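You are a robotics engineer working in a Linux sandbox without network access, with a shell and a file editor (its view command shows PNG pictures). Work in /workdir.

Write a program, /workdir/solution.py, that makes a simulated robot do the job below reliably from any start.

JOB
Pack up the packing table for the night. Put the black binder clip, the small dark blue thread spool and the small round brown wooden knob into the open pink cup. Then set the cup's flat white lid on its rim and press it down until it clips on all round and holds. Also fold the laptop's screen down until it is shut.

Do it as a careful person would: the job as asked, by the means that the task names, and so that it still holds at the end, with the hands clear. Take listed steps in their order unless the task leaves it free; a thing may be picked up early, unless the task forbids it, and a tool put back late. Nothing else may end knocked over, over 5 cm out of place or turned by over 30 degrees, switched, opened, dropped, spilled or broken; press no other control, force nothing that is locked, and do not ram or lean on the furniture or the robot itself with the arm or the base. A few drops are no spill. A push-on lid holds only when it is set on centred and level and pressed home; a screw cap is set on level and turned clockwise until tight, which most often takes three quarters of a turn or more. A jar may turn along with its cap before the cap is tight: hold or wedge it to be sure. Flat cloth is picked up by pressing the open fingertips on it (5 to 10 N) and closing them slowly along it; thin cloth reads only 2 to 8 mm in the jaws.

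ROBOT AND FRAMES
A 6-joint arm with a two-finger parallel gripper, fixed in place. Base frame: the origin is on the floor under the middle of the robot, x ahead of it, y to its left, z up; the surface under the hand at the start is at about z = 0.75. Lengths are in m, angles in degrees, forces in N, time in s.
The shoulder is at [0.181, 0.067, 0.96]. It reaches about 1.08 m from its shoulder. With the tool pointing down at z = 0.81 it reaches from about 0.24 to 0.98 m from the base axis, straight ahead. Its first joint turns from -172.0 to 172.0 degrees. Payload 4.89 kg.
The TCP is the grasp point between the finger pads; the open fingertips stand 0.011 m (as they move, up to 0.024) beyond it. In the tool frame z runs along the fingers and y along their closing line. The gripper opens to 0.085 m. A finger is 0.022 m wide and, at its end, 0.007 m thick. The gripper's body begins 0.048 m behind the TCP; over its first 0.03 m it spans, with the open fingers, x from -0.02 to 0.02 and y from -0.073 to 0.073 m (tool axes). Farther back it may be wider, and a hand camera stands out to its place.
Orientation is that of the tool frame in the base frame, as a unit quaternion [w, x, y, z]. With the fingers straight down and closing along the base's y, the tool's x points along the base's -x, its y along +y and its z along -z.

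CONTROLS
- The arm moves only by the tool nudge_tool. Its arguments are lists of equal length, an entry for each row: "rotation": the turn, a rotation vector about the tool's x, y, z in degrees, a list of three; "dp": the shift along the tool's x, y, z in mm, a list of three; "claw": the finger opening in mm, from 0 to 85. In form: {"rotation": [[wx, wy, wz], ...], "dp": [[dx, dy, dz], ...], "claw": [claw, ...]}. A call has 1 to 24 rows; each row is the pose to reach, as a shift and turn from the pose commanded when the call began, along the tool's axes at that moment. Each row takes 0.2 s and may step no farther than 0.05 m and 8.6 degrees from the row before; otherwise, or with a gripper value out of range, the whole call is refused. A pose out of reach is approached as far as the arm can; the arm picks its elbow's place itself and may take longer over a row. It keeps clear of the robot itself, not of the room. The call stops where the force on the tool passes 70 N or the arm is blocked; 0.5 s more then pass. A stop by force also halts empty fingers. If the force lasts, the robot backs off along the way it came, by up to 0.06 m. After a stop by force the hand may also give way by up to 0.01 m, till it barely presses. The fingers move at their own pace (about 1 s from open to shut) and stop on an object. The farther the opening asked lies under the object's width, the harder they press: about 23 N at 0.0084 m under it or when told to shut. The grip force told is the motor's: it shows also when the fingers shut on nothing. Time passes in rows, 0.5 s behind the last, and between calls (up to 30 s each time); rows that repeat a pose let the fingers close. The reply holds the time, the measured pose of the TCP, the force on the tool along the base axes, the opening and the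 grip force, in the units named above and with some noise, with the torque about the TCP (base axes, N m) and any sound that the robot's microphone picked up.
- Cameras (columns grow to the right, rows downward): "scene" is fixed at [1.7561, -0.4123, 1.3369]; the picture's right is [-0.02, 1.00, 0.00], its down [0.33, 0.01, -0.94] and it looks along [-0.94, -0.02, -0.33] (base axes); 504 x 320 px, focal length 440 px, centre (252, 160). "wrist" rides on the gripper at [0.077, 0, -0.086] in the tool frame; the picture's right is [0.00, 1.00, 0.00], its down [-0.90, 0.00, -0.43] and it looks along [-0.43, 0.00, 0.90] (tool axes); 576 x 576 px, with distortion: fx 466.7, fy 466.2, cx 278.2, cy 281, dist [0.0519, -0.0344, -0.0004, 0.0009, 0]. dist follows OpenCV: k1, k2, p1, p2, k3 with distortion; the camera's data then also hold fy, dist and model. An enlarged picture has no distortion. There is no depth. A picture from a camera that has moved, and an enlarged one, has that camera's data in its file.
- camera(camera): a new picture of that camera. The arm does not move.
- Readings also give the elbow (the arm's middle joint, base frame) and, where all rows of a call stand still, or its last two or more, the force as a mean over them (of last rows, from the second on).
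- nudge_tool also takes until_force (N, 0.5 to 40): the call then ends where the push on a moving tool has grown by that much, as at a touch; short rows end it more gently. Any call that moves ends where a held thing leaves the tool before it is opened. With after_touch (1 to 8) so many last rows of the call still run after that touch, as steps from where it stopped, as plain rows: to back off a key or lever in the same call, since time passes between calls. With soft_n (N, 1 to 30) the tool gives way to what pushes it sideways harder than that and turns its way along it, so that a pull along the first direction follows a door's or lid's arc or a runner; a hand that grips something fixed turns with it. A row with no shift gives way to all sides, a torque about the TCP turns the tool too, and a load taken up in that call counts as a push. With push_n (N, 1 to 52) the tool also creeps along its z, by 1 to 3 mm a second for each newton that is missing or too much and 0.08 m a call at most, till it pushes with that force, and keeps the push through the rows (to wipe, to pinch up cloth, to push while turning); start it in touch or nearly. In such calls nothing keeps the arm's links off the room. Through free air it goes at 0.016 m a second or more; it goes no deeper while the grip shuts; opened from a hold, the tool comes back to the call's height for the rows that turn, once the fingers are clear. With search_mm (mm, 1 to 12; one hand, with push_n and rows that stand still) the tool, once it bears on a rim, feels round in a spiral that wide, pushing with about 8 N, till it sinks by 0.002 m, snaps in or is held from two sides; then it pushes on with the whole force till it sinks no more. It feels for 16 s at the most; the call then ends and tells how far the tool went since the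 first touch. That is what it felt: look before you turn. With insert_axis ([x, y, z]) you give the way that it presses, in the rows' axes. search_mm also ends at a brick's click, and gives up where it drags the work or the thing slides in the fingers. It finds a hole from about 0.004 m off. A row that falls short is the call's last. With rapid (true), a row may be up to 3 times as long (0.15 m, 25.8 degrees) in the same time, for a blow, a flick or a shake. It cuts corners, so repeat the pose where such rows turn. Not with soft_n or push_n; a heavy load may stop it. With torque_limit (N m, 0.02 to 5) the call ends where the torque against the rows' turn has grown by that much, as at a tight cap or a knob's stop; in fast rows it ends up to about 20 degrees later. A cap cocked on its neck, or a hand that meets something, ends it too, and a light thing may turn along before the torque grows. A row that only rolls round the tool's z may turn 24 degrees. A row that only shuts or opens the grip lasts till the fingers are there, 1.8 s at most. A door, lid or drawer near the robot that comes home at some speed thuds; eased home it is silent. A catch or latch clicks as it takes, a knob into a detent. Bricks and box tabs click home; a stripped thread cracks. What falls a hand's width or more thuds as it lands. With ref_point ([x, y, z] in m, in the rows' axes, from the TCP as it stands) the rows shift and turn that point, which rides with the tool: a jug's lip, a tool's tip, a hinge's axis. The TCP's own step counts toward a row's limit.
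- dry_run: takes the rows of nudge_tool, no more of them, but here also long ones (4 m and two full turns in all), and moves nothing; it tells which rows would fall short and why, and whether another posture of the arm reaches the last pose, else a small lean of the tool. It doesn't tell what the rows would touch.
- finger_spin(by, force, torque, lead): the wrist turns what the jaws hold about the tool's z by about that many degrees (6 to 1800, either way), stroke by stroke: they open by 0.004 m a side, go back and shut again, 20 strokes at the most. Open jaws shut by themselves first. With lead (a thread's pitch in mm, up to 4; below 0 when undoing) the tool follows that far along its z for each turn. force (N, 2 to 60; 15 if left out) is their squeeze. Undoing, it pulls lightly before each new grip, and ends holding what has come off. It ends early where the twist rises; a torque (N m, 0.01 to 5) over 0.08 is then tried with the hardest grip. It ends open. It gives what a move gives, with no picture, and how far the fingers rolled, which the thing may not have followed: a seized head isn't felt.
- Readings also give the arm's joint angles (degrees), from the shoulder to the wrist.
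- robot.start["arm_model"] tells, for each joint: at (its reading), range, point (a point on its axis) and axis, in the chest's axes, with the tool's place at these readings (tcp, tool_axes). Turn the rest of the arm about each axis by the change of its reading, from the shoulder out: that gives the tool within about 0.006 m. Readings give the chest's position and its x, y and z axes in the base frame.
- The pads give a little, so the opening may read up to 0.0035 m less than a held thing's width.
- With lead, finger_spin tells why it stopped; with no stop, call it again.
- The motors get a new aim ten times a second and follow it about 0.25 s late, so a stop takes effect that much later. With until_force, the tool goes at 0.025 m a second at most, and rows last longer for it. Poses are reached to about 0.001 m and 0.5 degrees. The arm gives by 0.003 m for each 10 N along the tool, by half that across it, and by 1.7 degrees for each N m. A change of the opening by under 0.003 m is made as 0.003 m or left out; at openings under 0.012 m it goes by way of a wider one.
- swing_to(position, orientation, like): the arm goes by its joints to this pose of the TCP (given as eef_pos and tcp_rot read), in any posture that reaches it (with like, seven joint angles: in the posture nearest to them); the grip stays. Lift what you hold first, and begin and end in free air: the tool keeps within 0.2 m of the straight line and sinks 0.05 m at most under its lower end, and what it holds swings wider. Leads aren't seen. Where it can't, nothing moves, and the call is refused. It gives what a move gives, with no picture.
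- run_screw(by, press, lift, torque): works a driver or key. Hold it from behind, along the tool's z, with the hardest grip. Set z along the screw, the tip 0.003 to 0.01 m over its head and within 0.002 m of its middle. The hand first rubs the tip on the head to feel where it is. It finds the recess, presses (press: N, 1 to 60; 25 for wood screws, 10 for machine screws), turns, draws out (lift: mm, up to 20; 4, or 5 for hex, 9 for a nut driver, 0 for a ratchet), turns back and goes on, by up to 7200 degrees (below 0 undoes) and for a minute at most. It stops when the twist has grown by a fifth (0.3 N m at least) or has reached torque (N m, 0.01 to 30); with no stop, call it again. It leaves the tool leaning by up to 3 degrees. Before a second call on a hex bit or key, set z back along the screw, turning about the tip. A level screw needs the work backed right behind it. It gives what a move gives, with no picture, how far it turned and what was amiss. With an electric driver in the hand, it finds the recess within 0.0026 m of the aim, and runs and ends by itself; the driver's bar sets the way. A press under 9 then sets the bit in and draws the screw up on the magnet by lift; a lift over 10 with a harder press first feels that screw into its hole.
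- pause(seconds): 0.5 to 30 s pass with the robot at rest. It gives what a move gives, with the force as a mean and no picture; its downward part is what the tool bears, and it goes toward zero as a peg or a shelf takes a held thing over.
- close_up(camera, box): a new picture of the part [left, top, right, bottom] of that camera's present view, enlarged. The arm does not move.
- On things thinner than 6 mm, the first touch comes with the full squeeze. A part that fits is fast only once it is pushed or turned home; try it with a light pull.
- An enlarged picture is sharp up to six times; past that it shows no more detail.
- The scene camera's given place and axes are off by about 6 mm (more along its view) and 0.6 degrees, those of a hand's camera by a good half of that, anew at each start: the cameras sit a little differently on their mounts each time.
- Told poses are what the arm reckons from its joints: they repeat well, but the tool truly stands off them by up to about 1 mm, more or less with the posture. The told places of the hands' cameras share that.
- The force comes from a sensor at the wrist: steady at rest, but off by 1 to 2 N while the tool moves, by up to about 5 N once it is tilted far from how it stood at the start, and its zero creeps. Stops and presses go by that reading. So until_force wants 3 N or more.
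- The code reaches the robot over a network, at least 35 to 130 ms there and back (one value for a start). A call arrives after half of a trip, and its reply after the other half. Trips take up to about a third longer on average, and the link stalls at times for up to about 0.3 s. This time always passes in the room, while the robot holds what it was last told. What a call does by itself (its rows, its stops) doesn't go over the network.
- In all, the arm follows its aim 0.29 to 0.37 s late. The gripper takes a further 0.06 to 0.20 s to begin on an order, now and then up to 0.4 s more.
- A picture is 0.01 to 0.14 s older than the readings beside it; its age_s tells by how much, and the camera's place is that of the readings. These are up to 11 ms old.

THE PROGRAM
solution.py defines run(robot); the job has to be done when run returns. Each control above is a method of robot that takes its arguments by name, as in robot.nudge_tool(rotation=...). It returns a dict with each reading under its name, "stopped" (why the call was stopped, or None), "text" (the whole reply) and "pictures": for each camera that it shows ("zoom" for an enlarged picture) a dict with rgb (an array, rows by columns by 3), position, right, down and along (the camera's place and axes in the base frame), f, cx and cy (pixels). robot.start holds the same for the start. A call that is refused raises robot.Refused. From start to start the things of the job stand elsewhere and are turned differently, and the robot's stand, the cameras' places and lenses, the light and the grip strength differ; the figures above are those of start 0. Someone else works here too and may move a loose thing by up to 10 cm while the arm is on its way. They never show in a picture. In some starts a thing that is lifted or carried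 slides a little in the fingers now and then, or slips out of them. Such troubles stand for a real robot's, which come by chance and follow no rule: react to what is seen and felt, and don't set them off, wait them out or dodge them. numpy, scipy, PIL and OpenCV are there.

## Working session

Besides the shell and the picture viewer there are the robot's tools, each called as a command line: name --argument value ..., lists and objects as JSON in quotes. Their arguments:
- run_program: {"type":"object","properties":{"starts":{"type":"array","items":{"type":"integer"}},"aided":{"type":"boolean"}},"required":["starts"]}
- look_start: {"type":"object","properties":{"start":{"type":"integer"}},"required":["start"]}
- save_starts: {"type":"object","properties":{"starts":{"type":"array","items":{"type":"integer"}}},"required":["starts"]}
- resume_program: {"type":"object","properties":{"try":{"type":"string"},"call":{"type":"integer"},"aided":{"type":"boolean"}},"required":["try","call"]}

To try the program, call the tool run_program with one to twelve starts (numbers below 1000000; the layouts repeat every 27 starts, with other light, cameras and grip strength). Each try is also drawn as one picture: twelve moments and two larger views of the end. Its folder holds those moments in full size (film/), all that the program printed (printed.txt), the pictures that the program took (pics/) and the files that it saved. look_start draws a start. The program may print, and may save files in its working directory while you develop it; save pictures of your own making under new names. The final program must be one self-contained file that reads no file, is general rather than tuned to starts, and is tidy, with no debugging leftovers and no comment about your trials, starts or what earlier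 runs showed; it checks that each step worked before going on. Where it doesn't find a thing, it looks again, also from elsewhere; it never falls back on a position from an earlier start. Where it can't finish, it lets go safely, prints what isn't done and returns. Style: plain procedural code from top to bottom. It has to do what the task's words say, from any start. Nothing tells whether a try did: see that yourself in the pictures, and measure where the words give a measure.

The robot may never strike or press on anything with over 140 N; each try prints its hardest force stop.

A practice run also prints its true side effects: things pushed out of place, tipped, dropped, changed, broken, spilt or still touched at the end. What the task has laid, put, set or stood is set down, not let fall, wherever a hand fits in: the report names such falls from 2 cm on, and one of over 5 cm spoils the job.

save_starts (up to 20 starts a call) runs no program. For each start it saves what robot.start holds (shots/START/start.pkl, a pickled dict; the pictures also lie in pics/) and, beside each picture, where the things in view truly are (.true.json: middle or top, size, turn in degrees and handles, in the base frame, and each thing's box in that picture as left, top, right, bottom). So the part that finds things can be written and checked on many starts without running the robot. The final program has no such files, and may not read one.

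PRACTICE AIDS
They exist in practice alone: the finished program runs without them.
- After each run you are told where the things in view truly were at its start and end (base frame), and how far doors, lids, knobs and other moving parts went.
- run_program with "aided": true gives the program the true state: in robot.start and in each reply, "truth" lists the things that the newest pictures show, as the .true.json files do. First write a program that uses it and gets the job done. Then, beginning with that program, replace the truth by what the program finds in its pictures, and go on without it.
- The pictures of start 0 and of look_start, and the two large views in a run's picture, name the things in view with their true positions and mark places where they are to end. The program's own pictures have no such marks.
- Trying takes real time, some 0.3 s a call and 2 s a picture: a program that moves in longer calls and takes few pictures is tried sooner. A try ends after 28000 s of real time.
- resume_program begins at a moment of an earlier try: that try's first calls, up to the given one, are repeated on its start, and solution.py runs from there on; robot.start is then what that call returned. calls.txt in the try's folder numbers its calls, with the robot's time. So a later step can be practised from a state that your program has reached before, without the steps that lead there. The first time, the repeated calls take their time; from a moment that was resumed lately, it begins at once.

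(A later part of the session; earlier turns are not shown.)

```bash
cd /workdir && wc -l src/*.py && cat src/a_head.py src/b_cam.py src/c_find.py
```

```text
  104 src/a_head.py
  125 src/b_cam.py
  407 src/c_find.py
  280 src/d_move.py
  171 src/e_items.py
  350 src/f_lid.py
   83 src/g_laptop.py
   33 src/z_run.py
 1553 total
"""Pack the table: clip, spool and knob into the cup, lid on, laptop shut."""
from itertools import product

import cv2
import numpy as np
from scipy.optimize import differential_evolution, least_squares
from scipy.spatial.transform import Rotation

# Sizes of the things, in metres.
TABLE_Z = 0.75
CUP_R, FOOT_R, RIM_Z = 0.045, 0.0372, 0.819
LID_R, LID_H, LID_FACET = 0.049, 0.0094, 22.5
LAPTOP_W, LAPTOP_D, DECK_Z, HINGE_Z = 0.32, 0.22, 0.764, 0.767
RADIUS = {'clip': 0.018, 'spool': 0.0135, 'knob': 0.014, 'cup': CUP_R, 'lid': LID_R}
HEIGHT = {'clip': 0.017, 'spool': 0.030, 'knob': 0.024, 'cup': RIM_Z - TABLE_Z, 'lid': LID_H}
MIDDLE = {'clip': 0.011, 'spool': 0.016, 'knob': 0.014, 'cup': HEIGHT['cup']}
CLIP_PROFILE = ((-0.010, 0.0), (-0.008, 0.016), (0.005, 0.0125), (0.010, 0.002))
UP = np.array([0.0, 0.0, 1.0])

# Where the arm's first two joints meet.
SHOULDER = np.array([0.06, 0.0, 0.96])

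# Poses to look over the table from: x, y, z, yaw, lean.
STATIONS = ((0.42, 0.0, 1.2, 0, -12), (0.36, -0.33, 1.2, 0, -8), (0.62, -0.42, 1.2, 0, -20),
            (0.38, -0.66, 1.2, -15, -8), (0.38, -0.66, 1.2, -80, 0),
            (0.40, -0.64, 1.06, -130, -10), (0.40, -0.64, 1.06, -60, -10), (0.40, -0.64, 1.06, 20, -10))
MORE_STATIONS = ((0.45, 0.15, 1.12, -90, 0), (0.45, -0.15, 1.12, 70, 0), (0.36, -0.1, 1.08, -20, 0),
                 (0.36, -0.42, 1.02, 0, 15), (0.34, -0.8, 1.1, -45, 0), (0.52, -0.7, 1.12, -70, 0))
MAP_LOW, MAP_HIGH, MAP_CELL = (0.1, -1.2), (1.0, 0.45), 0.005

# The least score of a sighting that is believed.
SURE = {'clip': 0.76, 'spool': 0.65, 'knob': 0.68, 'cup': 0.5, 'lid': 0.55}

# For the small things: the jaws' opening, the distance to look from, the fingertips' height
# over the table, and the spots to try in the cup, ahead of its axis (the clip's: towards its handles).
OPENING, HOVER = 0.058, 0.11
GRIP_HEIGHT = {'clip': 0.006, 'spool': 0.014, 'knob': 0.010}
CUP_SPOTS = {'clip': (-0.008, -0.016, 0.004), 'spool': (0.013, -0.013, 0.0), 'knob': (-0.013, 0.013, 0.0)}

# The hand on the lid: its lean, how high on the skirt its corners bite, how far ahead the lid's middle lies.
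LID_LEAN, LID_PINCH, LID_AHEAD = 8, 0.006, 0.0355

# The hand's lean before and after it turns over a lid that has fallen upside down.
FLIP_LEANS = (40, -78)

# The hand astride the laptop's screen: its distance from the hinge, its depth over the edge, its dip,
# the fingers' slant to the screen when they are clear of it and when they bear on it, and where it ends.
FORK_RADIUS, FORK_DEPTH, FORK_DIP, FORK_LOOSE, FORK_TIGHT, LOW_ANGLE = 0.16, 0.012, 15, 40, 17.5, 58

# The robot, its latest readings and what is known of the table.
S = {}


def heading(yaw):
    return np.array([np.cos(np.radians(yaw)), np.sin(np.radians(yaw)), 0.0])


def bearing(vector):
    return np.degrees(np.arctan2(vector[1], vector[0]))


def at_height(point, z):
    return np.array([point[0], point[1], z])


def apart(a, b):
    return np.hypot(a[0] - b[0], a[1] - b[1])


def circle(count):
    angles = 2 * np.pi * np.arange(count) / count
    return np.column_stack([np.cos(angles), np.sin(angles), np.zeros(count)])


def tip_length(width):
    """How far the fingertips stand beyond the TCP at this opening."""
    return np.sqrt(0.0575 ** 2 - (0.037 - (0.0853 - width) / 2) ** 2) - 0.033


def tool_axes(yaw, lean=0.0, roll=0.0):
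    """Fingers down and leaning towards the heading yaw; the camera is on the opposite side."""
    return Rotation.from_euler('ZYX', [yaw, -lean, roll], degrees=True).as_matrix() @ np.diag([-1.0, 1.0, -1.0])


def angles_of(tool):
    """The tool's yaw, lean and roll, with the yaw in the range that the wrist turns through."""
    yaw, pitch, roll = Rotation.from_matrix(tool @ np.diag([-1.0, 1.0, -1.0])).as_euler('ZYX', degrees=True)
    return np.array([(yaw + 225) % 360 - 225, -pitch, roll])


def yaws_along(line):
    """The yaws in the wrist's range that lie along this heading, either way."""
    return np.arange((line + 165) % 180 - 165, 76, 180)


def ahead_of(tool):
    """The level direction in which the tool leans, away from its camera."""
    return heading(bearing(-tool[:, 0]))


def lean_of(tool):
    return np.degrees(np.arcsin(abs(tool[2, 0])))


# ---------------------------------------------------------------- pictures

def tones(rgb):
    """Log brightness, red over green and green over blue, against the table's white."""
    logs = np.log(cv2.GaussianBlur(rgb.astype(np.float32), (0, 0), 0.8) + 6)
    bright = logs.mean(axis=2)
    sound = rgb.max(axis=2) < 245
    white = np.median(logs[sound & (bright >= np.percentile(bright[sound], 65))], axis=0)
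    cast = S.setdefault('cast', white - white.mean())
    logs = logs - cast - white.mean()
    return logs.mean(axis=2), logs[..., 0] - logs[..., 1], logs[..., 1] - logs[..., 2]


def mounted(view, mount):
    """The view with the camera's corrections applied: turn and shift on its mount, tilt to the table."""
    axes = view['told_axes']
    tilt = Rotation.from_rotvec([mount[6], mount[7], 0]).as_matrix()
    return dict(view, axes=tilt @ axes @ Rotation.from_rotvec(mount[:3]).as_matrix(),
                eye=view['told_eye'] + axes @ mount[3:6])


def make_view(picture, tcp, tool, width):
    axes = np.column_stack([picture['right'], picture['down'], picture['along']])
    view = {'told_axes': Rotation.from_matrix(axes).as_matrix(),
            'told_eye': tcp + tool @ S['camera_place'],
            'lens': np.array([[picture['f'], 0, picture['cx']],
                              [0, picture['fy'], picture['cy']], [0, 0, 1]]),
            'dist': np.array(picture['dist'], float)}
    view['bright'], view['red'], view['yellow'] = tones(picture['rgb'])
    view = mounted(view, S['mount'])
    view['open'] = np.ones(view['bright'].shape, np.uint8)
    half, tip = width / 2, tip_length(width) + 0.005
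    for side in (-1, 1):
        finger = [(sign * x, side * y, z) for sign in (-1, 1) for x, y, z in (
            (0.014, half - 0.003, tip), (0.014, half + 0.018, tip), (0.02, 0.078, -0.03),
            (0.014, half - 0.003, -0.025), (0.02, 0.0, -0.06), (0.02, 0.078, -0.06))]
        outline = cv2.convexHull(project(view, tcp + finger @ tool.T).astype(np.int32))
        cv2.fillConvexPoly(view['open'], outline, 0)
    if width < OPENING - 0.003:
        load = list(product((-0.016, 0.016), (-half, half), (-0.03, tip + 0.008)))
        cv2.fillConvexPoly(view['open'], cv2.convexHull(project(view, tcp + load @ tool.T).astype(np.int32)), 0)
    return view


def project(view, points):
    local = (np.asarray(points, float) - view['eye']) @ view['axes']
    x, y = np.moveaxis(np.clip(local[..., :2] / np.maximum(local[..., 2:], 1e-3), -1.2, 1.2), -1, 0)
    k1, k2, p1, p2, k3 = view['dist']
    r2 = x * x + y * y
    gain = 1 + r2 * (k1 + r2 * (k2 + r2 * k3))
    bent = np.stack([x * gain + 2 * p1 * x * y + p2 * (r2 + 2 * x * x),
                     y * gain + 2 * p2 * x * y + p1 * (r2 + 2 * y * y)], axis=-1)
    return bent * np.diag(view['lens'])[:2] + view['lens'][:2, 2]


def on_plane(view, pixels, z):
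    flat = cv2.undistortPoints(np.asarray(pixels, float).reshape(-1, 1, 2), view['lens'], view['dist'])
    rays = np.column_stack([flat[:, 0], np.ones(len(flat))]) @ view['axes'].T
    return view['eye'] + rays * (z - view['eye'][2]) / np.minimum(rays[:, 2:], -0.05)


def sample(image, pixels):
    """The image's values at an array of pixels; 0 outside it."""
    grid = np.asarray(pixels, np.float32).reshape(len(pixels), -1, 2)
    return cv2.remap(image, grid, None, cv2.INTER_LINEAR).reshape(np.shape(pixels)[:-1])


def plan_grid(low, high, cell, z):
    x, y = np.meshgrid(np.arange(low[0], high[0], cell), np.arange(low[1], high[1], cell), indexing='ij')
    return np.dstack([x, y, np.full_like(x, z)])


def table_like(view):
    return (view['bright'] > -1.15) & (np.abs(view['red']) < 0.12) & (np.abs(view['yellow']) < 0.16)


def grain_matches(views):
    """Pixels at which pairs of views show the same spot of the table's grain."""
    middle = np.median([on_plane(view, view['lens'][:2, 2], TABLE_Z)[0] for view in views], axis=0)
    grid = plan_grid(middle - 0.3, middle + 0.3, 0.001, TABLE_Z)
    grains, masks, pairs = [], [], []
    for view in views:
        pixels = project(view, grid)
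        plan = sample(view['bright'], pixels)
        grains.append(cv2.GaussianBlur(plan, (0, 0), 0.8) - cv2.GaussianBlur(plan, (0, 0), 4))
        mask = cv2.erode(sample(view['open'] & table_like(view), pixels), np.ones((25, 25), np.uint8))
        masks.append(np.pad(mask[27:-27, 27:-27], 27))
    for i in range(len(views)):
        for j in range(i):
            corners = cv2.goodFeaturesToTrack(grains[i], 80, 0.002, 12, mask=masks[i] & masks[j], blockSize=9)
            first, second = [], []
            for col, row in [] if corners is None else corners[:, 0].astype(int):
                fit = cv2.matchTemplate(grains[j][row - 26:row + 27, col - 26:col + 27],
                                        grains[i][row - 12:row + 13, col - 12:col + 13], cv2.TM_CCOEFF_NORMED)
                a, b = np.unravel_index(fit.argmax(), fit.shape)
                if fit[a, b] < 0.85 or min(a, b) < 1 or max(a, b) > 27:
                    continue
                peak = fit[a - 1:a + 2, b - 1:b + 2]
                slope = np.array([peak[2, 1] - peak[0, 1], peak[1, 2] - peak[1, 0]]) / 2
                cross = (peak[2, 2] + peak[0, 0] - peak[2, 0] - peak[0, 2]) / 4
                curve = np.array([[peak[:, 1] @ [1, -2, 1], cross], [cross, peak[1] @ [1, -2, 1]]])
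                if np.linalg.eigvalsh(curve).max() < -0.006:
                    shift = np.array([a, b]) - 14 - np.linalg.solve(curve, slope)
                    first.append(grid[row, col])
                    second.append(grid[row, col] + 0.001 * at_height(shift, 0))
            if first:
                pairs.append((i, j, project(views[i], first), project(views[j], second)))
    return pairs


def calibrate(views):
    """Find how the camera truly sits: the grain has to lie alike in all views."""
    pairs = grain_matches(views)

    def misfit(mount):
        seen = [mounted(view, mount) for view in views]
        gaps = [1000 * (on_plane(seen[i], a, TABLE_Z) - on_plane(seen[j], b, TABLE_Z))[:, :2].ravel()
                for i, j, a, b in pairs]
        return np.concatenate(gaps + [mount[:6] / 0.02, mount[6:] / 0.002])

    for scale in (2.0, 0.4):
        S['mount'] = least_squares(misfit, S['mount'], loss='cauchy', f_scale=scale, x_scale=0.003).x
    return np.sum(np.abs(misfit(S['mount'])) < 0.5) > 200


# ------------------------------------------------------- finding the things

def colour_mask(view, name):
    bright, red, yellow = view['bright'], view['red'], view['yellow']
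    if name == 'cup':
        mask = (red > 0.5) & (yellow < -0.1)
    elif name == 'knob':
        mask = (red > 0.15) & (red < 0.38) & (yellow > 0.08) & (yellow < 1.3 * red) & (bright > -1.5)
    elif name == 'spool':
        mask = (yellow < -0.085) & (red < 0.05) & (bright < -0.4)
    else:
        small = cv2.resize(np.clip(128 + 60 * bright, 0, 255).astype(np.uint8), None, fx=0.25, fy=0.25)
        around = (cv2.resize(cv2.medianBlur(small, 45), bright.shape[::-1]) - 128.0) / 60
        mask = (bright < np.minimum(around, 0.1) - 0.42) & (np.abs(red) < 0.1) & (np.abs(yellow) < 0.17)
        pixels = np.dstack(np.meshgrid(*map(np.arange, small.shape[::-1]))) * 4
        table = on_plane(view, pixels, TABLE_Z)[:, 0].reshape(small.shape) > S['front_edge'] + 0.004
        mask &= cv2.resize(table.astype(np.uint8), bright.shape[::-1]) > 0
    return mask & (view['open'] > 0)


def patch_size(view, points, name):
    """A patch's short and long side, seen square on, in diameters of the thing."""
    across = np.linalg.svd([points.mean(axis=0) - view['eye']])[2][1:]
    return np.sort(cv2.minAreaRect(np.float32(points @ across.T))[1]) / (2 * RADIUS[name])


def blobs(view, name):
    """The outlines of patches of the thing's colour and size, as points at the height of its middle."""
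    z = TABLE_Z + MIDDLE[name]
    per_mm = 0.001 * view['lens'][0, 0] / (view['eye'][2] - z)
    brush = cv2.getStructuringElement(cv2.MORPH_ELLIPSE, (2 * int(2 * per_mm + 0.5) + 1,) * 2)
    mask = colour_mask(view, name).astype(np.uint8)
    masks = [mask]
    if name == 'clip':
        # Glare on the clip's top leaves only a dark border.
        masks.append(cv2.morphologyEx(mask, cv2.MORPH_CLOSE, brush, iterations=4))
    found = []
    for outline in [outline for mask in masks for outline in cv2.findContours(
            cv2.morphologyEx(mask, cv2.MORPH_OPEN, brush), cv2.RETR_EXTERNAL, cv2.CHAIN_APPROX_NONE)[0]]:
        points = on_plane(view, outline, z)
        short, long = patch_size(view, points, name)
        new = all(apart(points.mean(axis=0), other.mean(axis=0)) > 0.004 for other in found)
        least = {'cup': (0.15, 0.25), 'clip': (0.3, 0.6)}.get(name, (0.55, 0.6))
        if new and short > least[0] and least[1] < long < 2.1:
            found.append(points)
    return found


def patch_fit(view, points, name):
    """Score and middle of a coloured patch: it has the thing's width and nothing coloured borders on it."""
    pixels = project(view, points)
    middle = cv2.minAreaRect(np.float32(pixels))[0]
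    around = middle + 1.3 * (pixels - middle)
    free = np.mean((sample(view['open'], around) > 0) & (np.abs(sample(view['red'], around)) < 0.1)
                   & (np.abs(sample(view['yellow'], around)) < 0.15))
    short, long = patch_size(view, points, name)
    score = 1 - abs(short - 1) - max(long - 1.55, 0) - max(0.9 - free, 0)
    return score, on_plane(view, middle, points[0, 2])[0]


def table_share(view, centre):
    """How much of a ring round this place shows evenly lit table."""
    pixels = project(view, at_height(centre, TABLE_Z) + 0.036 * circle(36))
    pixels = pixels[sample(view['open'], pixels) > 0]
    if len(pixels) < 18:
        return 0.0
    bright = sample(view['bright'], pixels)
    table = (sample(table_like(view).astype(np.uint8), pixels) > 0) | (bright > 0)
    return np.mean(table & (bright > np.percentile(bright, 75) - 0.65))


def edge_fit(views, shape, guess, sway, reaches, channel='bright', sign=1):
    """Fit a model's outline to the edges in the views.

    shape(view, values) gives points of the outline and, for each, a point just outside it.
    The channel falls outward (sign 1), rises (-1) or does either (0).
    Returns the values and the share of the outline that fits.
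    """
    values, share = np.array(guess, float), 0.0
    for reach in reaches:
        steps = np.arange(-reach - 1, reach + 1.1, 0.5)
        marks, total = [], 0
        for view in views:
            points, outside = shape(view, values)
            pixels = project(view, points)
< truncated lines 325-358 >
... endpoint=False)
    side = np.searchsorted(ends, stops, side='right')
    along = sides[side] / lengths[side, None]
    return corners[side] + along * (stops - ends[side] + lengths[side])[:, None], along[:, ::-1] * [1, -1]


def cup_shape(view, centre):
    """The cup's outline: its foot where its wall faces the camera, its rim elsewhere."""
    ring = circle(120)
    wall_shows = (ring - 0.12 * UP) @ (view['eye'] - centre) > CUP_R
    points = centre + np.where(wall_shows[:, None], FOOT_R * ring - HEIGHT['cup'] * UP, (CUP_R - 0.0003) * ring)
    return points, points + 0.002 * ring


def ring_search(view, channel, radius, grid, cell, most):
    """For each place on a plan grid, how well a disc that is high in the channel fits there."""
    pixels = project(view, grid)
    plan = np.where(sample(view['open'], pixels) > 0, sample(view[channel], pixels), np.nan)
    margin = int(radius / cell) + 5
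    padded = np.pad(plan, margin, constant_values=np.nan)
    score = np.zeros(plan.shape)
    for way in circle(48)[:, :2]:
        inner, outer = (np.round(margin + way * (radius + d) / cell).astype(int) for d in (-0.0035, 0.003))
        fall = (padded[inner[0]:, inner[1]:][:plan.shape[0], :plan.shape[1]]
                - padded[outer[0]:, outer[1]:][:plan.shape[0], :plan.shape[1]])
        score += np.nan_to_num(np.clip(fall / most, -1, 1)) / 48
    return score


def cup_fit(view, centre, size):
    """Score and place of the cup within this distance of a guess: its outline has pink inside and none outside."""
    pink = ((view['red'] > 0.27) & (view['yellow'] < 0)).astype(np.float32)

    def scores(centre, shifts):
        outline = cup_shape(view, centre)[0] + shifts[:, None]
        deep, inner, outer = (project(view, outline + d * circle(120)) for d in (-0.009, -0.003, 0.003))
        seen = sample(view['open'], inner) & sample(view['open'], outer)
        contrast = np.maximum(sample(pink, inner), 0.8 * sample(pink, deep)) - sample(pink, outer)
        return np.sum(seen * contrast, axis=1) / np.maximum(seen.sum(axis=1), 70)

    for reach, cell in ((size, 0.004), (0.008, 0.001)):
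        shifts = plan_grid((-reach, -reach), (reach, reach), cell, 0).reshape(-1, 3)
        score = scores(centre, shifts)
        centre = centre + shifts[score > score.max() - 0.02].mean(axis=0)
    centre = edge_fit([view], cup_shape, centre, np.array([0.02, 0.02, 1e-5]), (6, 3), 'red')[0]
    return scores(centre, np.zeros((1, 3)))[0], centre


def cup_in(view):
    for points in sorted(blobs(view, 'cup'), key=len, reverse=True):
        sighting = cup_fit(view, points.mean(axis=0), 0.08)
        if sighting[0] > 0.4:
            return [sighting]
    return []


def white_disc(view, centre):
    inside = project(view, np.vstack([centre + r * circle(16) for r in (0.015, 0.035)]))
    inside = sample(view['bright'], inside)[sample(view['open'], inside) > 0]
    return len(inside) > 12 and np.median(inside) > -0.3 and inside.std() < 0.12


def lid_axes(lid):
    """A lid's pose is the middle of its lower edge and its tilt about x and y."""
    return Rotation.from_rotvec([lid[3], lid[4], 0]).as_matrix()


def level(lid):
    return np.hypot(lid[3], lid[4]) < np.radians(1.5)


def lid_shape(view, lid):
    """The lid's outline: its lower edge where its wall faces the camera, its upper edge elsewhere."""
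    axes = lid_axes(lid)
    ring = circle(120) @ axes.T
    wall_shows = ring @ (view['eye'] - lid[:3]) > LID_R
    points = lid[:3] + (LID_R - 0.00125) * ring + np.outer(~wall_shows, (LID_H - 0.0005) * axes[:, 2])
    return points, points + 0.002 * ring


def lid_in(view):
    z = TABLE_Z + LID_H - 0.0017
    middle = on_plane(view, view['lens'][:2, 2], z)[0]
    size = min(0.9 * (view['eye'][2] - z) + 0.03, 0.45)
    grid = plan_grid(middle - size, middle + size, 0.002, z)
    score = ring_search(view, 'bright', LID_R, grid, 0.002, 0.15)
    if score.max() < 0.55:
        return []
    guess = np.append(at_height(grid.reshape(-1, 3)[score.argmax()], TABLE_Z), [0, 0])
    # From near by, its size in the picture tells its distance better than the table's height does.
    rise = 0.005 if np.linalg.norm(view['eye'] - guess[:3]) < 0.3 else 1e-5
    lid, share = edge_fit([view], lid_shape, guess, np.array([0.02, 0.02, rise, 1e-5, 1e-5]), (5, 2))
    return [(score.max(), lid[:3])] if share > 0.45 and white_disc(view, at_height(lid, z)) else []


def without_grain(view):
    return dict(view, bright=cv2.morphologyEx(view['bright'], cv2.MORPH_CLOSE, np.ones((7, 7))))


def lid_on_rim(view):
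    """The pose of the lid if it lies on the cup, else None."""
    view = without_grain(view)
    cup = at_height(S['at']['cup'], RIM_Z)
    grid = plan_grid(cup - 0.11, cup + 0.11, 0.002, RIM_Z + 0.002)
    middle = grid.reshape(-1, 3)[ring_search(view, 'bright', LID_R, grid, 0.002, 0.15).argmax()]

    def contrast(lid):
        points, outside = lid_shape(view, lid)
        inner, outer = (sample(view['bright'], project(view, points + k * (outside - points))) for k in (-0.6, 0.6))
        return np.clip(inner - outer, -0.4, 0.4).mean()

    fits = [edge_fit([view], lid_shape, np.append(middle + shift, [0, 0]),
                     np.array([0.02, 0.02, 0.02, 0.3, 0.3]), (14, 7, 3, 2))
            for shift in [-0.004 * UP, 0.004 * UP, *(0.005 * circle(4))]]
    lid, share = max(fits, key=lambda fit: contrast(fit[0]))
    borne = lid[2] > RIM_Z - 0.015 and (level(lid) or apart(lid, cup) < CUP_R)
    return lid if share > 0.4 and borne and white_disc(view, lid[:3] + 0.008 * UP) else None


def disc_contrast(views, middles, normal):
    """For each place of the lid's middle: how much lighter its outline is inside than outside."""
    ring, total = circle(32)[:, :2] @ np.linalg.svd([normal])[2][1:], 0
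    for view in views:
        rays = view['eye'] - middles
        face = (np.sign(rays @ normal)[:, None] * np.where(rays @ ring.T > LID_R, -1, 1))[..., None] * normal
        inner, outer = (project(view, middles[:, None] + (LID_R + d) * ring + (LID_H / 2 + d) * face)
                        for d in (-0.003, 0.002))
        seen = sample(view['open'], inner) * (sample(view['red'], inner) < 0.25)
        inner, outer = sample(view['bright'], inner), sample(view['bright'], outer)
        total += np.mean(seen * np.where(inner > -0.6, np.clip((inner - outer) / 0.15, -1, 1), -1), axis=1)
    return total / len(views)


def lid_on_edge(views):
    """Score, foot, facing and tilt of the lid, supposing that it leans against the cup or stands near it."""
    views, cup, best = [without_grain(view) for view in views], S['at']['cup'], (-1.0,)
    for side, tilt in product(range(0, 360, 5), np.radians([*range(44, 82, 4), 90])):
        out = heading(side)
        if tilt < np.pi / 2:
            shifts = plan_grid((-0.008, -0.008), (0.009, 0.009), 0.002, 0)
            feet = cup + (0.042 + HEIGHT['cup'] / np.tan(tilt)) * out + shifts.reshape(-1, 3)
        else:
            feet = plan_grid(cup - 0.2, cup + 0.2, 0.003, TABLE_Z).reshape(-1, 3)
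            feet = feet[((feet - cup) @ out > 0) & (np.linalg.norm(feet - cup, axis=1) > CUP_R)]
        middles = feet + LID_R * (np.sin(tilt) * UP - np.cos(tilt) * out) + LID_H / 2 * np.cos(tilt) * UP
        scores = disc_contrast(views, middles, np.sin(tilt) * out + np.cos(tilt) * UP)
        if scores.max() > best[0]:
            best = (scores.max(), feet[scores.argmax()], out, tilt)
    return best


def cup_under(view, lid):
    """The place of the cup, from what shows of it beside the lid."""
    outline = cv2.convexHull(project(view, lid_shape(view, lid)[1]).astype(np.int32))
    beside = dict(view, open=cv2.fillConvexPoly(view['open'].copy(), outline, 0))
    score, centre = cup_fit(beside, at_height(S['at']['cup'], RIM_Z), 0.016)
    return at_height(centre, TABLE_Z) if score > 0.2 else S['at']['cup']


def cup_below(view):
    """Whether the cup's near wall shows where it should."""
    cup = S['at']['cup']
    ways = np.array([heading(bearing(view['eye'] - cup) + turn) for turn in range(-60, 61, 10)])
    wall = np.vstack([cup + (FOOT_R + 0.1 * z) * ways + z * UP for z in (0.005, 0.015, 0.025)])
    on, off = (np.mean(sample(view['red'], project(view, points)) > 0.25)
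               for points in (wall, cup + (FOOT_R + 0.005) * ways))
    return on > 0.45 and off < 0.2


def clip_fit(view, middle):
    """Score, middle of the body and heading of the handles for a clip near this place."""
    body = np.array([(x, y, z) for x, z in CLIP_PROFILE for y in (-0.016, 0.016)])
    wire = np.array([(x, side * (0.0052 + 0.035 * x), 0.002) for x in np.linspace(0.016, 0.035, 7) for side in (-1, 1)]
                    + [(0.0402, y, 0.002) for y in (-0.0025, -0.001, 0.001, 0.0025)])
    across = 0.0018 * np.where(wire[:, :1] < 0.04, [0, 1, 0], [1, 0, 0])
    shifts = plan_grid((-0.007, -0.007), (0.0071, 0.0071), 0.001, 0).reshape(-1, 3)
    base = at_height(middle, TABLE_Z)
    moves = (project(view, base + shifts) - project(view, base))[:, None]
    gap = 0.0016 * view['lens'][0, 0] / np.linalg.norm(view['eye'] - base)
    best = (-1.0, base, 0.0)
    for yaw in range(0, 360, 3):
        turn = Rotation.from_euler('z', yaw, degrees=True)
        left, on, right = (sample(view['bright'], project(view, base + turn.apply(wire + k * across)) + moves)
                           for k in (-1, 0, 1))
        ridge = np.maximum(np.minimum(on - left, on - right), np.minimum(left - on, right - on))
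        # Glare can make the slope in front as light as the table: the outline is tried without it, too.
        for corners, worth in ((body, 1), (body[:-2], 0.9)):
            outline, out = hull_marks(project(view, base + turn.apply(corners)), 48)
            inner, outer = (sample(view['bright'], outline + moves + k * gap * out) for k in (-1, 1))
            score = (worth * np.clip((outer - inner) / 0.5, -1, 1).mean(axis=1)
                     + 0.4 * np.clip(ridge / 0.12, 0, 1).mean(axis=1))
            if score.max() > best[0]:
                best = (score.max(), base + shifts[score.argmax()], yaw)
    return best


def spot(view, name):
    """The places where this view shows the named thing, best first, as (score, place[, heading])."""
    if name == 'cup':
        return cup_in(view)
    if name == 'lid':
        return lid_in(view)
    found = []
    for points in blobs(view, name):
        middle = points.mean(axis=0)
        alone, on_laptop = table_share(view, middle), laptop_gaps(np.linspace(middle, view['eye'], 80)).min() < 0.004
        if alone < 0.45 or on_laptop or middle[0] < S['front_edge'] - 0.008 or apart(middle, SHOULDER) > 1.15:
            continue
        inside = project(view, np.vstack([middle + r * circle(12) for r in (0.004, 0.008, 0.012)]))
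        red, yellow = sample(view['red'], inside), sample(view['yellow'], inside)
        if name == 'clip' and np.mean(yellow < -0.17) < 0.1:
            score, place, yaw = clip_fit(view, middle)
            black = np.percentile(sample(view['bright'], inside), 30) < -1.4
            tumbled = name in S['fallen'] and black and alone > 0.6 and gaps(place[None], RADIUS)[0] > 0.005
            found.append((score + 0.4 * tumbled, place, yaw))
        elif (name == 'spool' and np.median(yellow) < -0.16
              or name == 'knob' and np.median(red) > max(0.17, np.median(yellow) - 0.035)):
            found.append(patch_fit(view, points, name))
    return sorted(found, key=lambda sighting: -sighting[0])


def shows_in_cup(view, name):
    """Whether the named thing is seen inside the cup's rim."""
    rim = project(view, at_height(S['at']['cup'], RIM_Z) + (CUP_R - 0.004) * circle(32))
    inside = cv2.fillConvexPoly(np.zeros_like(view['open']), rim.astype(np.int32), 1)
    red, yellow = view['red'], view['yellow']
    mask = {'clip': (red < 0.33) & (np.abs(yellow) < 0.17),
            'spool': (red < 0.1) & (yellow < -0.18),
            'knob': (red > 0.12) & (red < 0.5) & (yellow > 0.05)}[name]
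    patch = cv2.morphologyEx(inside & view['open'] & mask, cv2.MORPH_OPEN, np.ones((5, 5), np.uint8))
    return patch.sum() > 0.012 * inside.sum()


def screen_way(yaw, angle):
    """From the hinge towards the top edge of the screen."""
    return heading(yaw) * np.cos(np.radians(angle)) + UP * np.sin(np.radians(angle))


def laptop_panels(laptop):
    """The corners of the keyboard and of the display; a laptop is (hinge x, hinge y, yaw, angle)."""
    side, face = heading(laptop[2] + 90), screen_way(laptop[2], laptop[3] - 90)
    return [root + np.array([a * way + b * side for a, b in ((near, -half), (far, -half), (far, half), (near, half))])
            for root, way, near, far, half in (
                (at_height(laptop, DECK_Z), heading(laptop[2]), 0.019, 0.1275, 0.144),
                (at_height(laptop, HINGE_Z) + 0.003 * face, screen_way(*laptop[2:]), 0.016, 0.2068, 0.1495))]


def laptop_shape(view, laptop):
    points, outside = [], []
    for corners in laptop_panels(laptop):
        for start, end in zip(corners, np.roll(corners, -1, axis=0)):
            points.append(np.linspace(start, end, 26)[1:-1])
            outside.append(points[-1] + 0.02 * ((start + end) / 2 - corners.mean(axis=0)))
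    return np.vstack(points), np.vstack(outside)


def laptop_in(view):
    """The open laptop that this view shows from above its keys, or None."""
    bright = cv2.GaussianBlur(view['bright'], (0, 0), 2.5)
    grey = (np.abs(view['red']) < 0.15) & (np.abs(view['yellow']) < 0.25)
    worths = [(np.where(grey & shade, 1, -1) * view['open'])[::4, ::4]
              for shade in ((bright < -0.58) & (bright > -1.6), bright < -1.0)]
    middle = on_plane(view, view['lens'][:2, 2], DECK_Z)[0]

    def mismatch(laptop):
        total = 0
        for worth, pixels in zip(worths, project(view, laptop_panels(laptop))):
            mask = cv2.fillConvexPoly(np.zeros(worth.shape, np.uint8), np.int32(pixels * 4), 1, shift=4)
            total -= worth[mask > 0].sum()
        return total

    def contrast(laptop):
        outline, out = hull_marks(project(view, laptop_panels(laptop)[1]), 96)
        inner, outer = sample(view['bright'], [outline - 2.5 * out, outline + 2.5 * out])
        return np.mean(np.clip((outer - inner) / 0.2, -1, 1) * (inner < -0.7))

    bounds = [(middle[0] - 0.25, middle[0] + 0.25), (middle[1] - 0.25, middle[1] + 0.25), (-90, 90), (85, 140)]
    sway = np.array([0.02, 0.02, 5, 10])
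    for seed in range(3):
        laptop = differential_evolution(mismatch, bounds, strategy='rand1bin', popsize=12, tol=0.002,
                                        maxiter=150, seed=seed, polish=False).x
        for reaches in ((6, 3), (4, 2)):
            laptop = max((np.append(laptop[:3], angle) for angle in np.arange(85, 140, 0.5)), key=contrast)
            laptop, share = edge_fit([view], laptop_shape, laptop, sway, reaches, sign=-1)
        if share > 0.55 and contrast(laptop) > 0.7:
            return laptop
    return None
```

```bash
cd /workdir && cat src/d_move.py src/e_items.py
```

```text
# ------------------------------------------------------------------ moving

def note(reply):
    w, x, y, z = reply['tcp_rot']
    S.update(tcp=np.array(reply['eef_pos'], float), tool=Rotation.from_quat([x, y, z, w]).as_matrix(),
             force=np.array(reply['force'], float), torque=np.array(reply['ft_torque'], float),
             width=reply['width'], text=reply.get('text', ''))
    return reply.get('stopped')


def between(start, start_tool, goal, goal_tool, step, turn):
    """Poses along a straight line; the wrist turns the way that keeps it within its range."""
    first, last = angles_of(start_tool), angles_of(goal_tool)
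    count = int(np.ceil(max(np.linalg.norm(goal - start) / step, np.abs(last - first).sum() / turn, 1)))
    return [(start + (goal - start) * k / count, tool_axes(*(first + (last - first) * k / count)))
            for k in range(1, count + 1)]


def send(poses, **options):
    """Go through the poses. Returns why the arm stopped early, or None."""
    while poses:
        tcp, tool = S['tcp'], S['tool']
        catch_up = between(tcp, tool, *poses[0], 0.049, 8.5)[:-1]
        if len(catch_up) > 12:
            return 'out of reach'
        rows, poses = (catch_up + poses)[:24], (catch_up + poses)[24:]
        stopped = note(S['robot'].nudge_tool(
            rotation=[Rotation.from_matrix(tool.T @ axes).as_rotvec(degrees=True).tolist() for _, axes in rows],
            dp=[(1000 * tool.T @ (point - tcp)).tolist() for point, _ in rows],
            claw=[S['claw']] * len(rows), **options))
        if stopped:
            return stopped
    return None


def move(goal, tool=None, step=0.04, **options):
    """Go in a straight line, by this step a row."""
    tool = S['tool'] if tool is None else tool
    return send(between(S['tcp'], S['tool'], np.asarray(goal, float), tool, step, 200 * max(step, 0.015)), **options)


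def settle(goal, tool):
    """Go the last bit to a pose, as exactly as the arm can."""
    for _ in range(3):
        if move(goal, tool, 0.01) or np.linalg.norm(S['tcp'] - goal) < 0.0003:
            break


def jaws(opening):
    S['claw'] = 1000.0 * opening
    send([(S['tcp'], S['tool'])])


def wrist_joints(tcps, tool):
    """For each place of the TCP: the three joints behind the hand, and whether the arm reaches there."""
    outer = tcps - 0.242 * tool[:, 2]
    x, y = (outer - SHOULDER)[:, :2].T
    turn = np.arctan2(y, x) - np.arcsin(0.134 / np.maximum(np.hypot(x, y), 0.2))
    side = np.column_stack([-np.sin(turn), np.cos(turn), np.zeros(len(turn))])
    forward = np.cross(tool[:, 2], side)
    middle = outer - 0.1 * forward / np.linalg.norm(forward, axis=1, keepdims=True)
    inner = middle - 0.134 * side
    span = np.linalg.norm(inner - SHOULDER, axis=1)
    reached = (np.hypot(x, y) > 0.21) & (span > 0.165) & (span < 0.805)
    return np.stack([outer, middle, inner], axis=1), reached


def hand_shape(width):
    """Balls (x, y, z, radius) in the tool's frame that outline the hand."""
    tip, half = tip_length(width), width / 2
    edge = [(half, tip), (half + 0.007, tip), (half + 0.0135, tip - 0.006), (half + 0.0135, tip - 0.036),
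            (half + 0.031, tip - 0.043), (0.07, -0.075), (0.07, -0.095)]
    outline = np.vstack([np.linspace(a, b, 3)[:-1] for a, b in zip(edge, edge[1:])])
    balls = [(x, side * y, z, 0) for x in (-0.011, 0.011) for side in (-1, 1) for y, z in outline]
    balls += [(0, y, -0.068, 0.02) for y in (-0.04, 0, 0.04)]
    balls += [(0, 0, z, 0.043) for z in (-0.11, -0.14, -0.17, -0.2)]
    balls += [(x, 0, -0.102, 0.026) for x in (-0.035, 0.05, 0.08)]
    return np.array(balls)


def laptop_gaps(points):
    """How far each point is from the laptop's base and screen."""
    gap = np.ones(len(points))
    for angle in () if S['laptop'] is None else (0, S['laptop'][3]):
        yaw = S['laptop'][2]
        axes = np.column_stack([heading(yaw + 90), screen_way(yaw, angle), screen_way(yaw, angle + 90)])
        local = (points - at_height(S['laptop'], HINGE_Z)) @ axes - [0, LAPTOP_D / 2, 0]
        gap = np.minimum(gap, np.max(np.abs(local) - [LAPTOP_W / 2, LAPTOP_D / 2, 0.005], axis=1))
    return gap


def gaps(points, ignore=()):
    """How far each point is from the laptop, the known things and the other things on the table."""
    cells = np.clip((points[:, :2] - MAP_LOW) / MAP_CELL, 0, np.array(S['room'].shape) - 1).astype(int)
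    room = S['room'][cells[:, 0], cells[:, 1]]
    gap = np.maximum(room, points[:, 2] - TABLE_Z - np.clip(0.085 - 2 * room, 0.085, 0.25))
    for name, place in S['at'].items():
        if name not in ignore:
            beside = np.linalg.norm(points[:, :2] - place[:2], axis=1) - RADIUS[name]
            gap = np.minimum(gap, np.maximum(beside, points[:, 2] - TABLE_Z - HEIGHT[name]))
    return np.minimum(gap, laptop_gaps(points))


def trouble(tcps, tool, shape, margin, ignore=()):
    """For each place of the TCP: by how much the hand lacks its margin of room. Out of reach counts as 1."""
    tcps = np.asarray(tcps)
    joints, reached = wrist_joints(tcps, tool)
    points = np.concatenate([tcps[:, None] + shape[:, :3] @ tool.T, joints], axis=1)
    gap = gaps(points.reshape(-1, 3), ignore).reshape(len(tcps), -1) - np.append(shape[:, 3], [0.065] * 3)
    gap = gap.min(axis=1)
    return np.maximum(margin - gap, 0) + 4 * np.maximum(0.004 - gap, 0) + ~reached


def free_spots(room, reach=0.3):
    """The spots of the table round the hand that have this much room, or else the most."""
    spots = plan_grid(S['tcp'] - reach, S['tcp'] + reach, 0.02, TABLE_Z).reshape(-1, 3)
    free = np.minimum(gaps(spots), spots[:, 0] - S['front_edge'])
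    return spots[free >= min(room, free.max())]


def carrying_risk(places):
    """A load goes low and away from the table's edge, but above the rim wherever the cup may stand by now."""
    near_cup = np.linalg.norm((places - S['at']['cup'])[:, :2], axis=1) < 0.15 if 'cup' in S['at'] else False
    return (25 * (places[:, 2] - TABLE_Z) + 40 * np.maximum(S['front_edge'] + 0.09 - places[:, 0], 0)
            + 200 * near_cup * np.maximum(RIM_Z + 0.05 - places[:, 2], 0))


def route(goal, tool, load):
    """Poses along the straight line, bent in x and z in the cheapest way that leaves the hand room."""
    start = S['tcp']
    shape = np.vstack([hand_shape(max(S['width'], S['claw'] / 1000)), *load])
    line = between(start, S['tool'], goal, tool, 0.02 if len(load) else 0.033, 8)
    line = [(start, S['tool'])] * 10 + line + [(goal, tool)] * 10
    bends = 0.02 * np.array([(x, 0, z) for x in range(-12, 5) for z in range(-6, 13)])
    changes = bends[:, None] - bends
    straight = np.linalg.norm(bends, axis=1).argmin()
    total, sources = np.where(np.arange(len(bends)) == straight, 0, np.inf), []
    for (before, _), (point, axes) in zip(line, line[1:]):
        places = point + bends
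        rate = 1 + 1000 * trouble(places, axes, shape, 0.025) + (carrying_risk(places) if len(load) else 0)
        rate[places[:, 2] < min(start[2], goal[2]) - 0.001] = np.inf
        costs = total + rate[:, None] * (np.linalg.norm(changes + point - before, axis=2) + 0.005)
        costs[np.abs(changes).max(axis=2) > 0.03] = np.inf
        sources.append(costs.argmin(axis=1))
        total = costs.min(axis=1)
    picks = [straight]
    for source in sources[::-1]:
        picks.insert(0, source[picks[0]])
    points = np.array([point for point, _ in line]) + bends[picks]
    points[1:-1] = (points[:-2] + 2 * points[1:-1] + points[2:]) / 4
    return [(points[k], line[k][1]) for k in range(1, len(line))
            if np.linalg.norm(points[k] - points[k - 1]) > 1e-6 or line[k][1] is not line[k - 1][1]]


def travel(goal, tool, load=()):
    """Go round or over what stands in the way, with a load that is given as balls."""
    return send(route(goal, tool, load))


# ----------------------------------------------------------------- looking

def look():
    """A picture from the hand's camera, once the arm stands still."""
    send([(S['tcp'], S['tool'])])
    return make_view(S['robot'].camera(camera='wrist')['pictures']['wrist'], S['tcp'], S['tool'], S['width'])


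def look_from(x, y, z, yaw, lean):
    S['claw'] = 85.0
    travel(np.array([x, y, z]), tool_axes(yaw, lean))
    return look()


def remember(name, sighting):
    S['at'][name] = at_height(sighting[1], TABLE_Z)
    if name == 'clip':
        S['clip_yaw'] = sighting[2]


def believe(name, sightings):
    """Note the place that the sightings agree on best. Returns whether there is one."""
    sure = [sighting for sighting in sightings if sighting[0] > SURE[name]]
    if sure:
        remember(name, max(sure, key=lambda one: 4 * one[0] + sum(
            other[0] for other in sure if apart(one[1], other[1]) < 0.012)))
    return bool(sure)


def follow(view, name):
    """Whether the view shows the thing near its last place; if so, its new place is noted."""
    for sighting in spot(view, name):
        shift = apart(sighting[1], S['at'][name])
        if sighting[0] > SURE[name] - (0.2 if shift < 0.012 else 0) and shift < 0.16:
            remember(name, sighting)
            return True
    return False


def front_edge(views):
    """The x at which the table begins."""
    grid = plan_grid(MAP_LOW, MAP_HIGH, MAP_CELL, TABLE_Z)
    light = np.any([sample(view['open'] & (view['bright'] > -0.45), project(view, grid)) for view in views], axis=0)
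    return grid[np.argmax(light.mean(axis=1) > 0.5), 0, 0]


def map_table(views):
    """For each spot of the table: how far it is from anything that is no part of the job."""
    grid = plan_grid(MAP_LOW, MAP_HIGH, MAP_CELL, TABLE_Z)
    clear = grid[..., 0] < S['front_edge'] + 0.015
    for view in views:
        cup = cv2.dilate(colour_mask(view, 'cup').astype(np.uint8), np.ones((9, 9), np.uint8))
        clear |= sample(view['open'] & (table_like(view) | (view['bright'] > 0) | cup), project(view, grid)) > 0
    for name, place in S['at'].items():
        clear |= np.linalg.norm(grid - place, axis=2) < RADIUS[name] + 0.018
    if S['laptop'] is not None:
        local = grid - at_height(S['laptop'], TABLE_Z)
        clear |= ((np.abs(local @ heading(S['laptop'][2]) - 0.04) < LAPTOP_D - 0.02)
                  & (np.abs(local @ heading(S['laptop'][2] + 90)) < LAPTOP_W / 2 + 0.025))
    clear = cv2.medianBlur(clear.astype(np.uint8), 5)
    outside, inside = (cv2.distanceTransform(mask, cv2.DIST_L2, 5) for mask in (clear, 1 - clear))
    S['room'] = MAP_CELL * (outside - inside - 0.5)


def survey():
    """Look over the whole table, calibrate the camera and find the things."""
    views = [look_from(*station) for station in STATIONS]
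    if not calibrate(views[3:]):
        print('The camera could not be calibrated on the table.')
    views = [mounted(view, S['mount']) for view in views]
    S['front_edge'] = front_edge(views)
    S['laptop'] = laptop_in(views[2])
    if S['laptop'] is None:
        find_laptop()
    for name in RADIUS:
        if not believe(name, [sighting for view in views for sighting in spot(view, name)]):
            search(name)
    map_table(views)


def search(name, last=None):
    """Look for a thing that is not where it was: first above its last place, then all over the table."""
    stations = list(MORE_STATIONS + STATIONS[:5])
    last = S['at'].pop(name, last)
    if last is not None:
        yaw = bearing(last - SHOULDER)
        stations.sort(key=lambda station: apart(station, last))
        stations = [(*(last - 0.06 * heading(yaw))[:2], 1.06, yaw + turn, 0) for turn in (0, -50)] + stations
    sightings = []
    for station in stations:
        sightings += spot(look_from(*station), name)
        if any(sighting[0] > SURE[name] + 0.1 for sighting in sightings):
            break
    return believe(name, sightings)


def close_look(name, plan):
    """Bring the hand to the pose that plan() gives and see the thing from there, following it if it has moved.

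    Returns the view, or None if the thing is not to be found.
    """
    for _ in range(6):
        if name not in S['at'] and not search(name):
            return None
        before = S['at'][name]
        S['claw'] = 85.0
        travel(*plan())
        view = look()
        shifted = 0.0
        for other in list(S['at']):
            old = S['at'][other]
            if follow(view, other):
                shifted = max(shifted, apart(old, S['at'][other]))
        if S['at'][name] is before:
            if not search(name):
                return None
        elif shifted < 0.012:
            return view
    return None


# ------------------------------------------------- small things into the cup

def grasp_point(name, tool):
    """Where the TCP goes for the pads to take the upper part of the thing."""
    place = S['at'][name] + (0.002 * heading(S['clip_yaw']) if name == 'clip' else 0)
    slant = 0.011 * abs(tool[2, 0]) + 0.037 * abs(tool[2, 1])
    pads = max(0.006 if name in S['fallen'] else GRIP_HEIGHT[name], 0.003 + slant) + 0.006 * abs(tool[2, 2])
    return at_height(place, TABLE_Z + pads) - (tip_length(0.03) - 0.006) * tool[:, 2]


def plan_grasp(name, failed):
    """The pose above the thing from which the fingers can come down with most room, unlike the failed ones."""
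    outward = bearing(S['at'][name] - SHOULDER)
    yaws = yaws_along(S['clip_yaw']) if name == 'clip' else range(-165, 76, 15)
    shape = hand_shape(OPENING)
    # The clip is taken with the lean that the hand needs at the cup, so that it lands flat there.
    best_lean = lean_of(plan_release()) if name == 'clip' else 0

    def cost(option):
        yaw, lean, roll = option
        tool = tool_axes(*option)
        way = grasp_point(name, tool) - np.outer([0, 0.03, 0.07, HOVER], tool[:, 2])
        alike = sum(max(15 - np.degrees(Rotation.from_matrix(old.T @ tool).magnitude()), 0) for old in failed)
        return (1000 * trouble(way, tool, shape, 0.018, [name]).sum() + alike
                + 0.3 * abs(lean - best_lean) + abs(roll) + 0.04 * abs(yaw - outward))

    tool = tool_axes(*min(product(yaws, (0, 10, 20, 30, 40, -10, -20), (0, -15, 15)), key=cost))
    return grasp_point(name, tool) - HOVER * tool[:, 2], tool


def holding():
    return 0.008 < S['width'] < OPENING - 0.003


def pick(name):
    """Take the thing and lift it a little. Returns whether it is in the hand."""
    tool = S['tool']
    if name == 'clip':
        twist = (S['clip_yaw'] - bearing(np.cross(tool[:, 1], UP)) + 90) % 180 - 90
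        tool = Rotation.from_euler('z', twist, degrees=True).as_matrix() @ tool
        S['handles_ahead'] = -np.sign(heading(S['clip_yaw']) @ tool[:, 0])
    point = grasp_point(name, tool)
    S['claw'] = 1000 * OPENING
    move(point - 0.07 * tool[:, 2], tool, 0.02)
    if move(point, tool, 0.005, until_force=4):
        move(S['tcp'] - 0.003 * tool[:, 2])
    if np.linalg.norm(S['tcp'] - point) < 0.016:
        jaws(0)
        if holding():
            move(point - 0.03 * tool[:, 2], tool, 0.015)
    if holding() and S['claw'] == 0:
        return True
    jaws(OPENING)
    move(point - HOVER * tool[:, 2], tool, 0.02)
    return False


def release_point(tool, offset, depth=1.0):
    """Where the TCP goes for the fingertips to be this deep in the cup and this far ahead, as far as they fit."""
    lean = np.radians(lean_of(tool))
    depth = min(depth, 0.039 * np.cos(lean) - 0.011 * np.sin(lean))
    offset = max(offset, depth * np.tan(lean) - 0.016)
    return at_height(S['at']['cup'], RIM_Z - depth) + offset * ahead_of(tool) - tip_length(0.03) * tool[:, 2]


def plan_release():
    """The most upright tool that reaches into the cup."""
    outward = bearing(S['at']['cup'] - SHOULDER)

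    def cost(option):
        tool = tool_axes(outward + option[0], option[1])
        way = release_point(tool, 0.012) + np.outer([0, 0.07, 0.14], UP)
        return 1000 * trouble(way, tool, hand_shape(0.04), 0.015, ['cup']).sum() + option[1] + 0.05 * abs(option[0])

    turn, lean = min(product(range(-60, 61, 15), range(0, 41, 2)), key=cost)
    return tool_axes(outward + turn, lean)


def above_cup(rise):
    tool = plan_release()
    return release_point(tool, 0) + rise * UP, tool


def carry_to_cup(load):
    """Bring the load above the cup. Returns whether it is there and the cup is seen below it."""
    for _ in range(3):
        before = S['at']['cup']
        travel(*above_cup(0.075), load)
        if not holding():
            return False
        if follow(look(), 'cup') and apart(before, S['at']['cup']) < 0.01:
            return holding()
        if S['at']['cup'] is before:
            move(S['tcp'] + 0.14 * UP - 0.03 * ahead_of(S['tool']), None, 0.02)
            if not holding() or not follow(look(), 'cup'):
                return False
    return False


def lower_into_cup(tool, offset, force, least):
    """Lower the load till it touches, let go if the fingertips are at least this deep, and come out.

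    Returns how deep they came.
    """
    top = release_point(tool, offset, -0.022)
    move(top, tool, 0.01)
    if holding() and move(release_point(tool, offset), tool, 0.004, until_force=force) and holding():
        move(S['tcp'] + 0.001 * UP)
    depth = top[2] - 0.022 - S['tcp'][2]
    if holding() and depth > least:
        jaws(S['width'] + 0.008)
    move(top + 0.008 * UP, tool, 0.012)
    return depth


def release_in_cup(name):
    """Find a spot in the cup where the thing lies under the rim. Returns whether it was let go of there."""
    tool, depths = S['tool'], {}
    for offset in np.multiply(CUP_SPOTS[name], S['handles_ahead'] if name == 'clip' else 1):
        if S['claw'] == 0 and holding():
            depths[offset] = lower_into_cup(tool, offset, 3, 0.017)
    if S['claw'] == 0 and holding() and name != 'clip':
        # The things inside stand in the way everywhere: ease them aside where they are lowest.
        lower_into_cup(tool, max(depths, key=depths.get), 7, 0.004)
    return S['claw'] > 0


def put_down(load):
    """Set what the hand holds on the nearest free spot of the table."""
    tool, shape = S['tool'], np.vstack([hand_shape(0.085), *load])
    spots = free_spots(0.08) + 0.04 * UP
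    spot = spots[np.argmin(10 * trouble(spots, tool, shape, 0.07) + np.linalg.norm(spots - S['tcp'], axis=1))]
    travel(spot + 0.03 * UP, tool, load)
    move(at_height(spot, TABLE_Z), tool, 0.004, until_force=3)
    jaws(min(S['width'] + 0.02, 0.085))
    move(spot + 0.08 * UP, tool, 0.02)


def lies_in_cup(name):
    view = close_look('cup', lambda: above_cup(0.14))
    return view is not None and shows_in_cup(view, name)


def pack(name):
    """Put the thing into the cup. Returns whether it is there."""
    failed = []
    for _ in range(10):
        if 'cup' not in S['at'] and not search('cup') or close_look(name, lambda: plan_grasp(name, failed)) is None:
            break
        if not pick(name):
            failed.append(S['tool'])
            continue
        del S['at'][name]
        load = [(x, 0, 0.026, 0.016) for x in ([0, -0.03 * S['handles_ahead']] if name == 'clip' else [0])]
        released = carry_to_cup(load) and release_in_cup(name)
        if S['claw'] == 0 and holding():
            put_down(load)
            S['at'][name] = at_height(S['tcp'], TABLE_Z)
            search('cup')
            continue
        last = S['tcp']
        move(last - 0.04 * S['tool'][:, 2])
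        S['fallen'].add(name)
        if apart(last, S['at']['cup']) < 0.1 and lies_in_cup(name):
            return True
        if not search(name, last):
            # It may lie hidden under the others.
            return released or 'cup' in S['at'] and lies_in_cup(name)
    return 'cup' in S['at'] and lies_in_cup(name)
```

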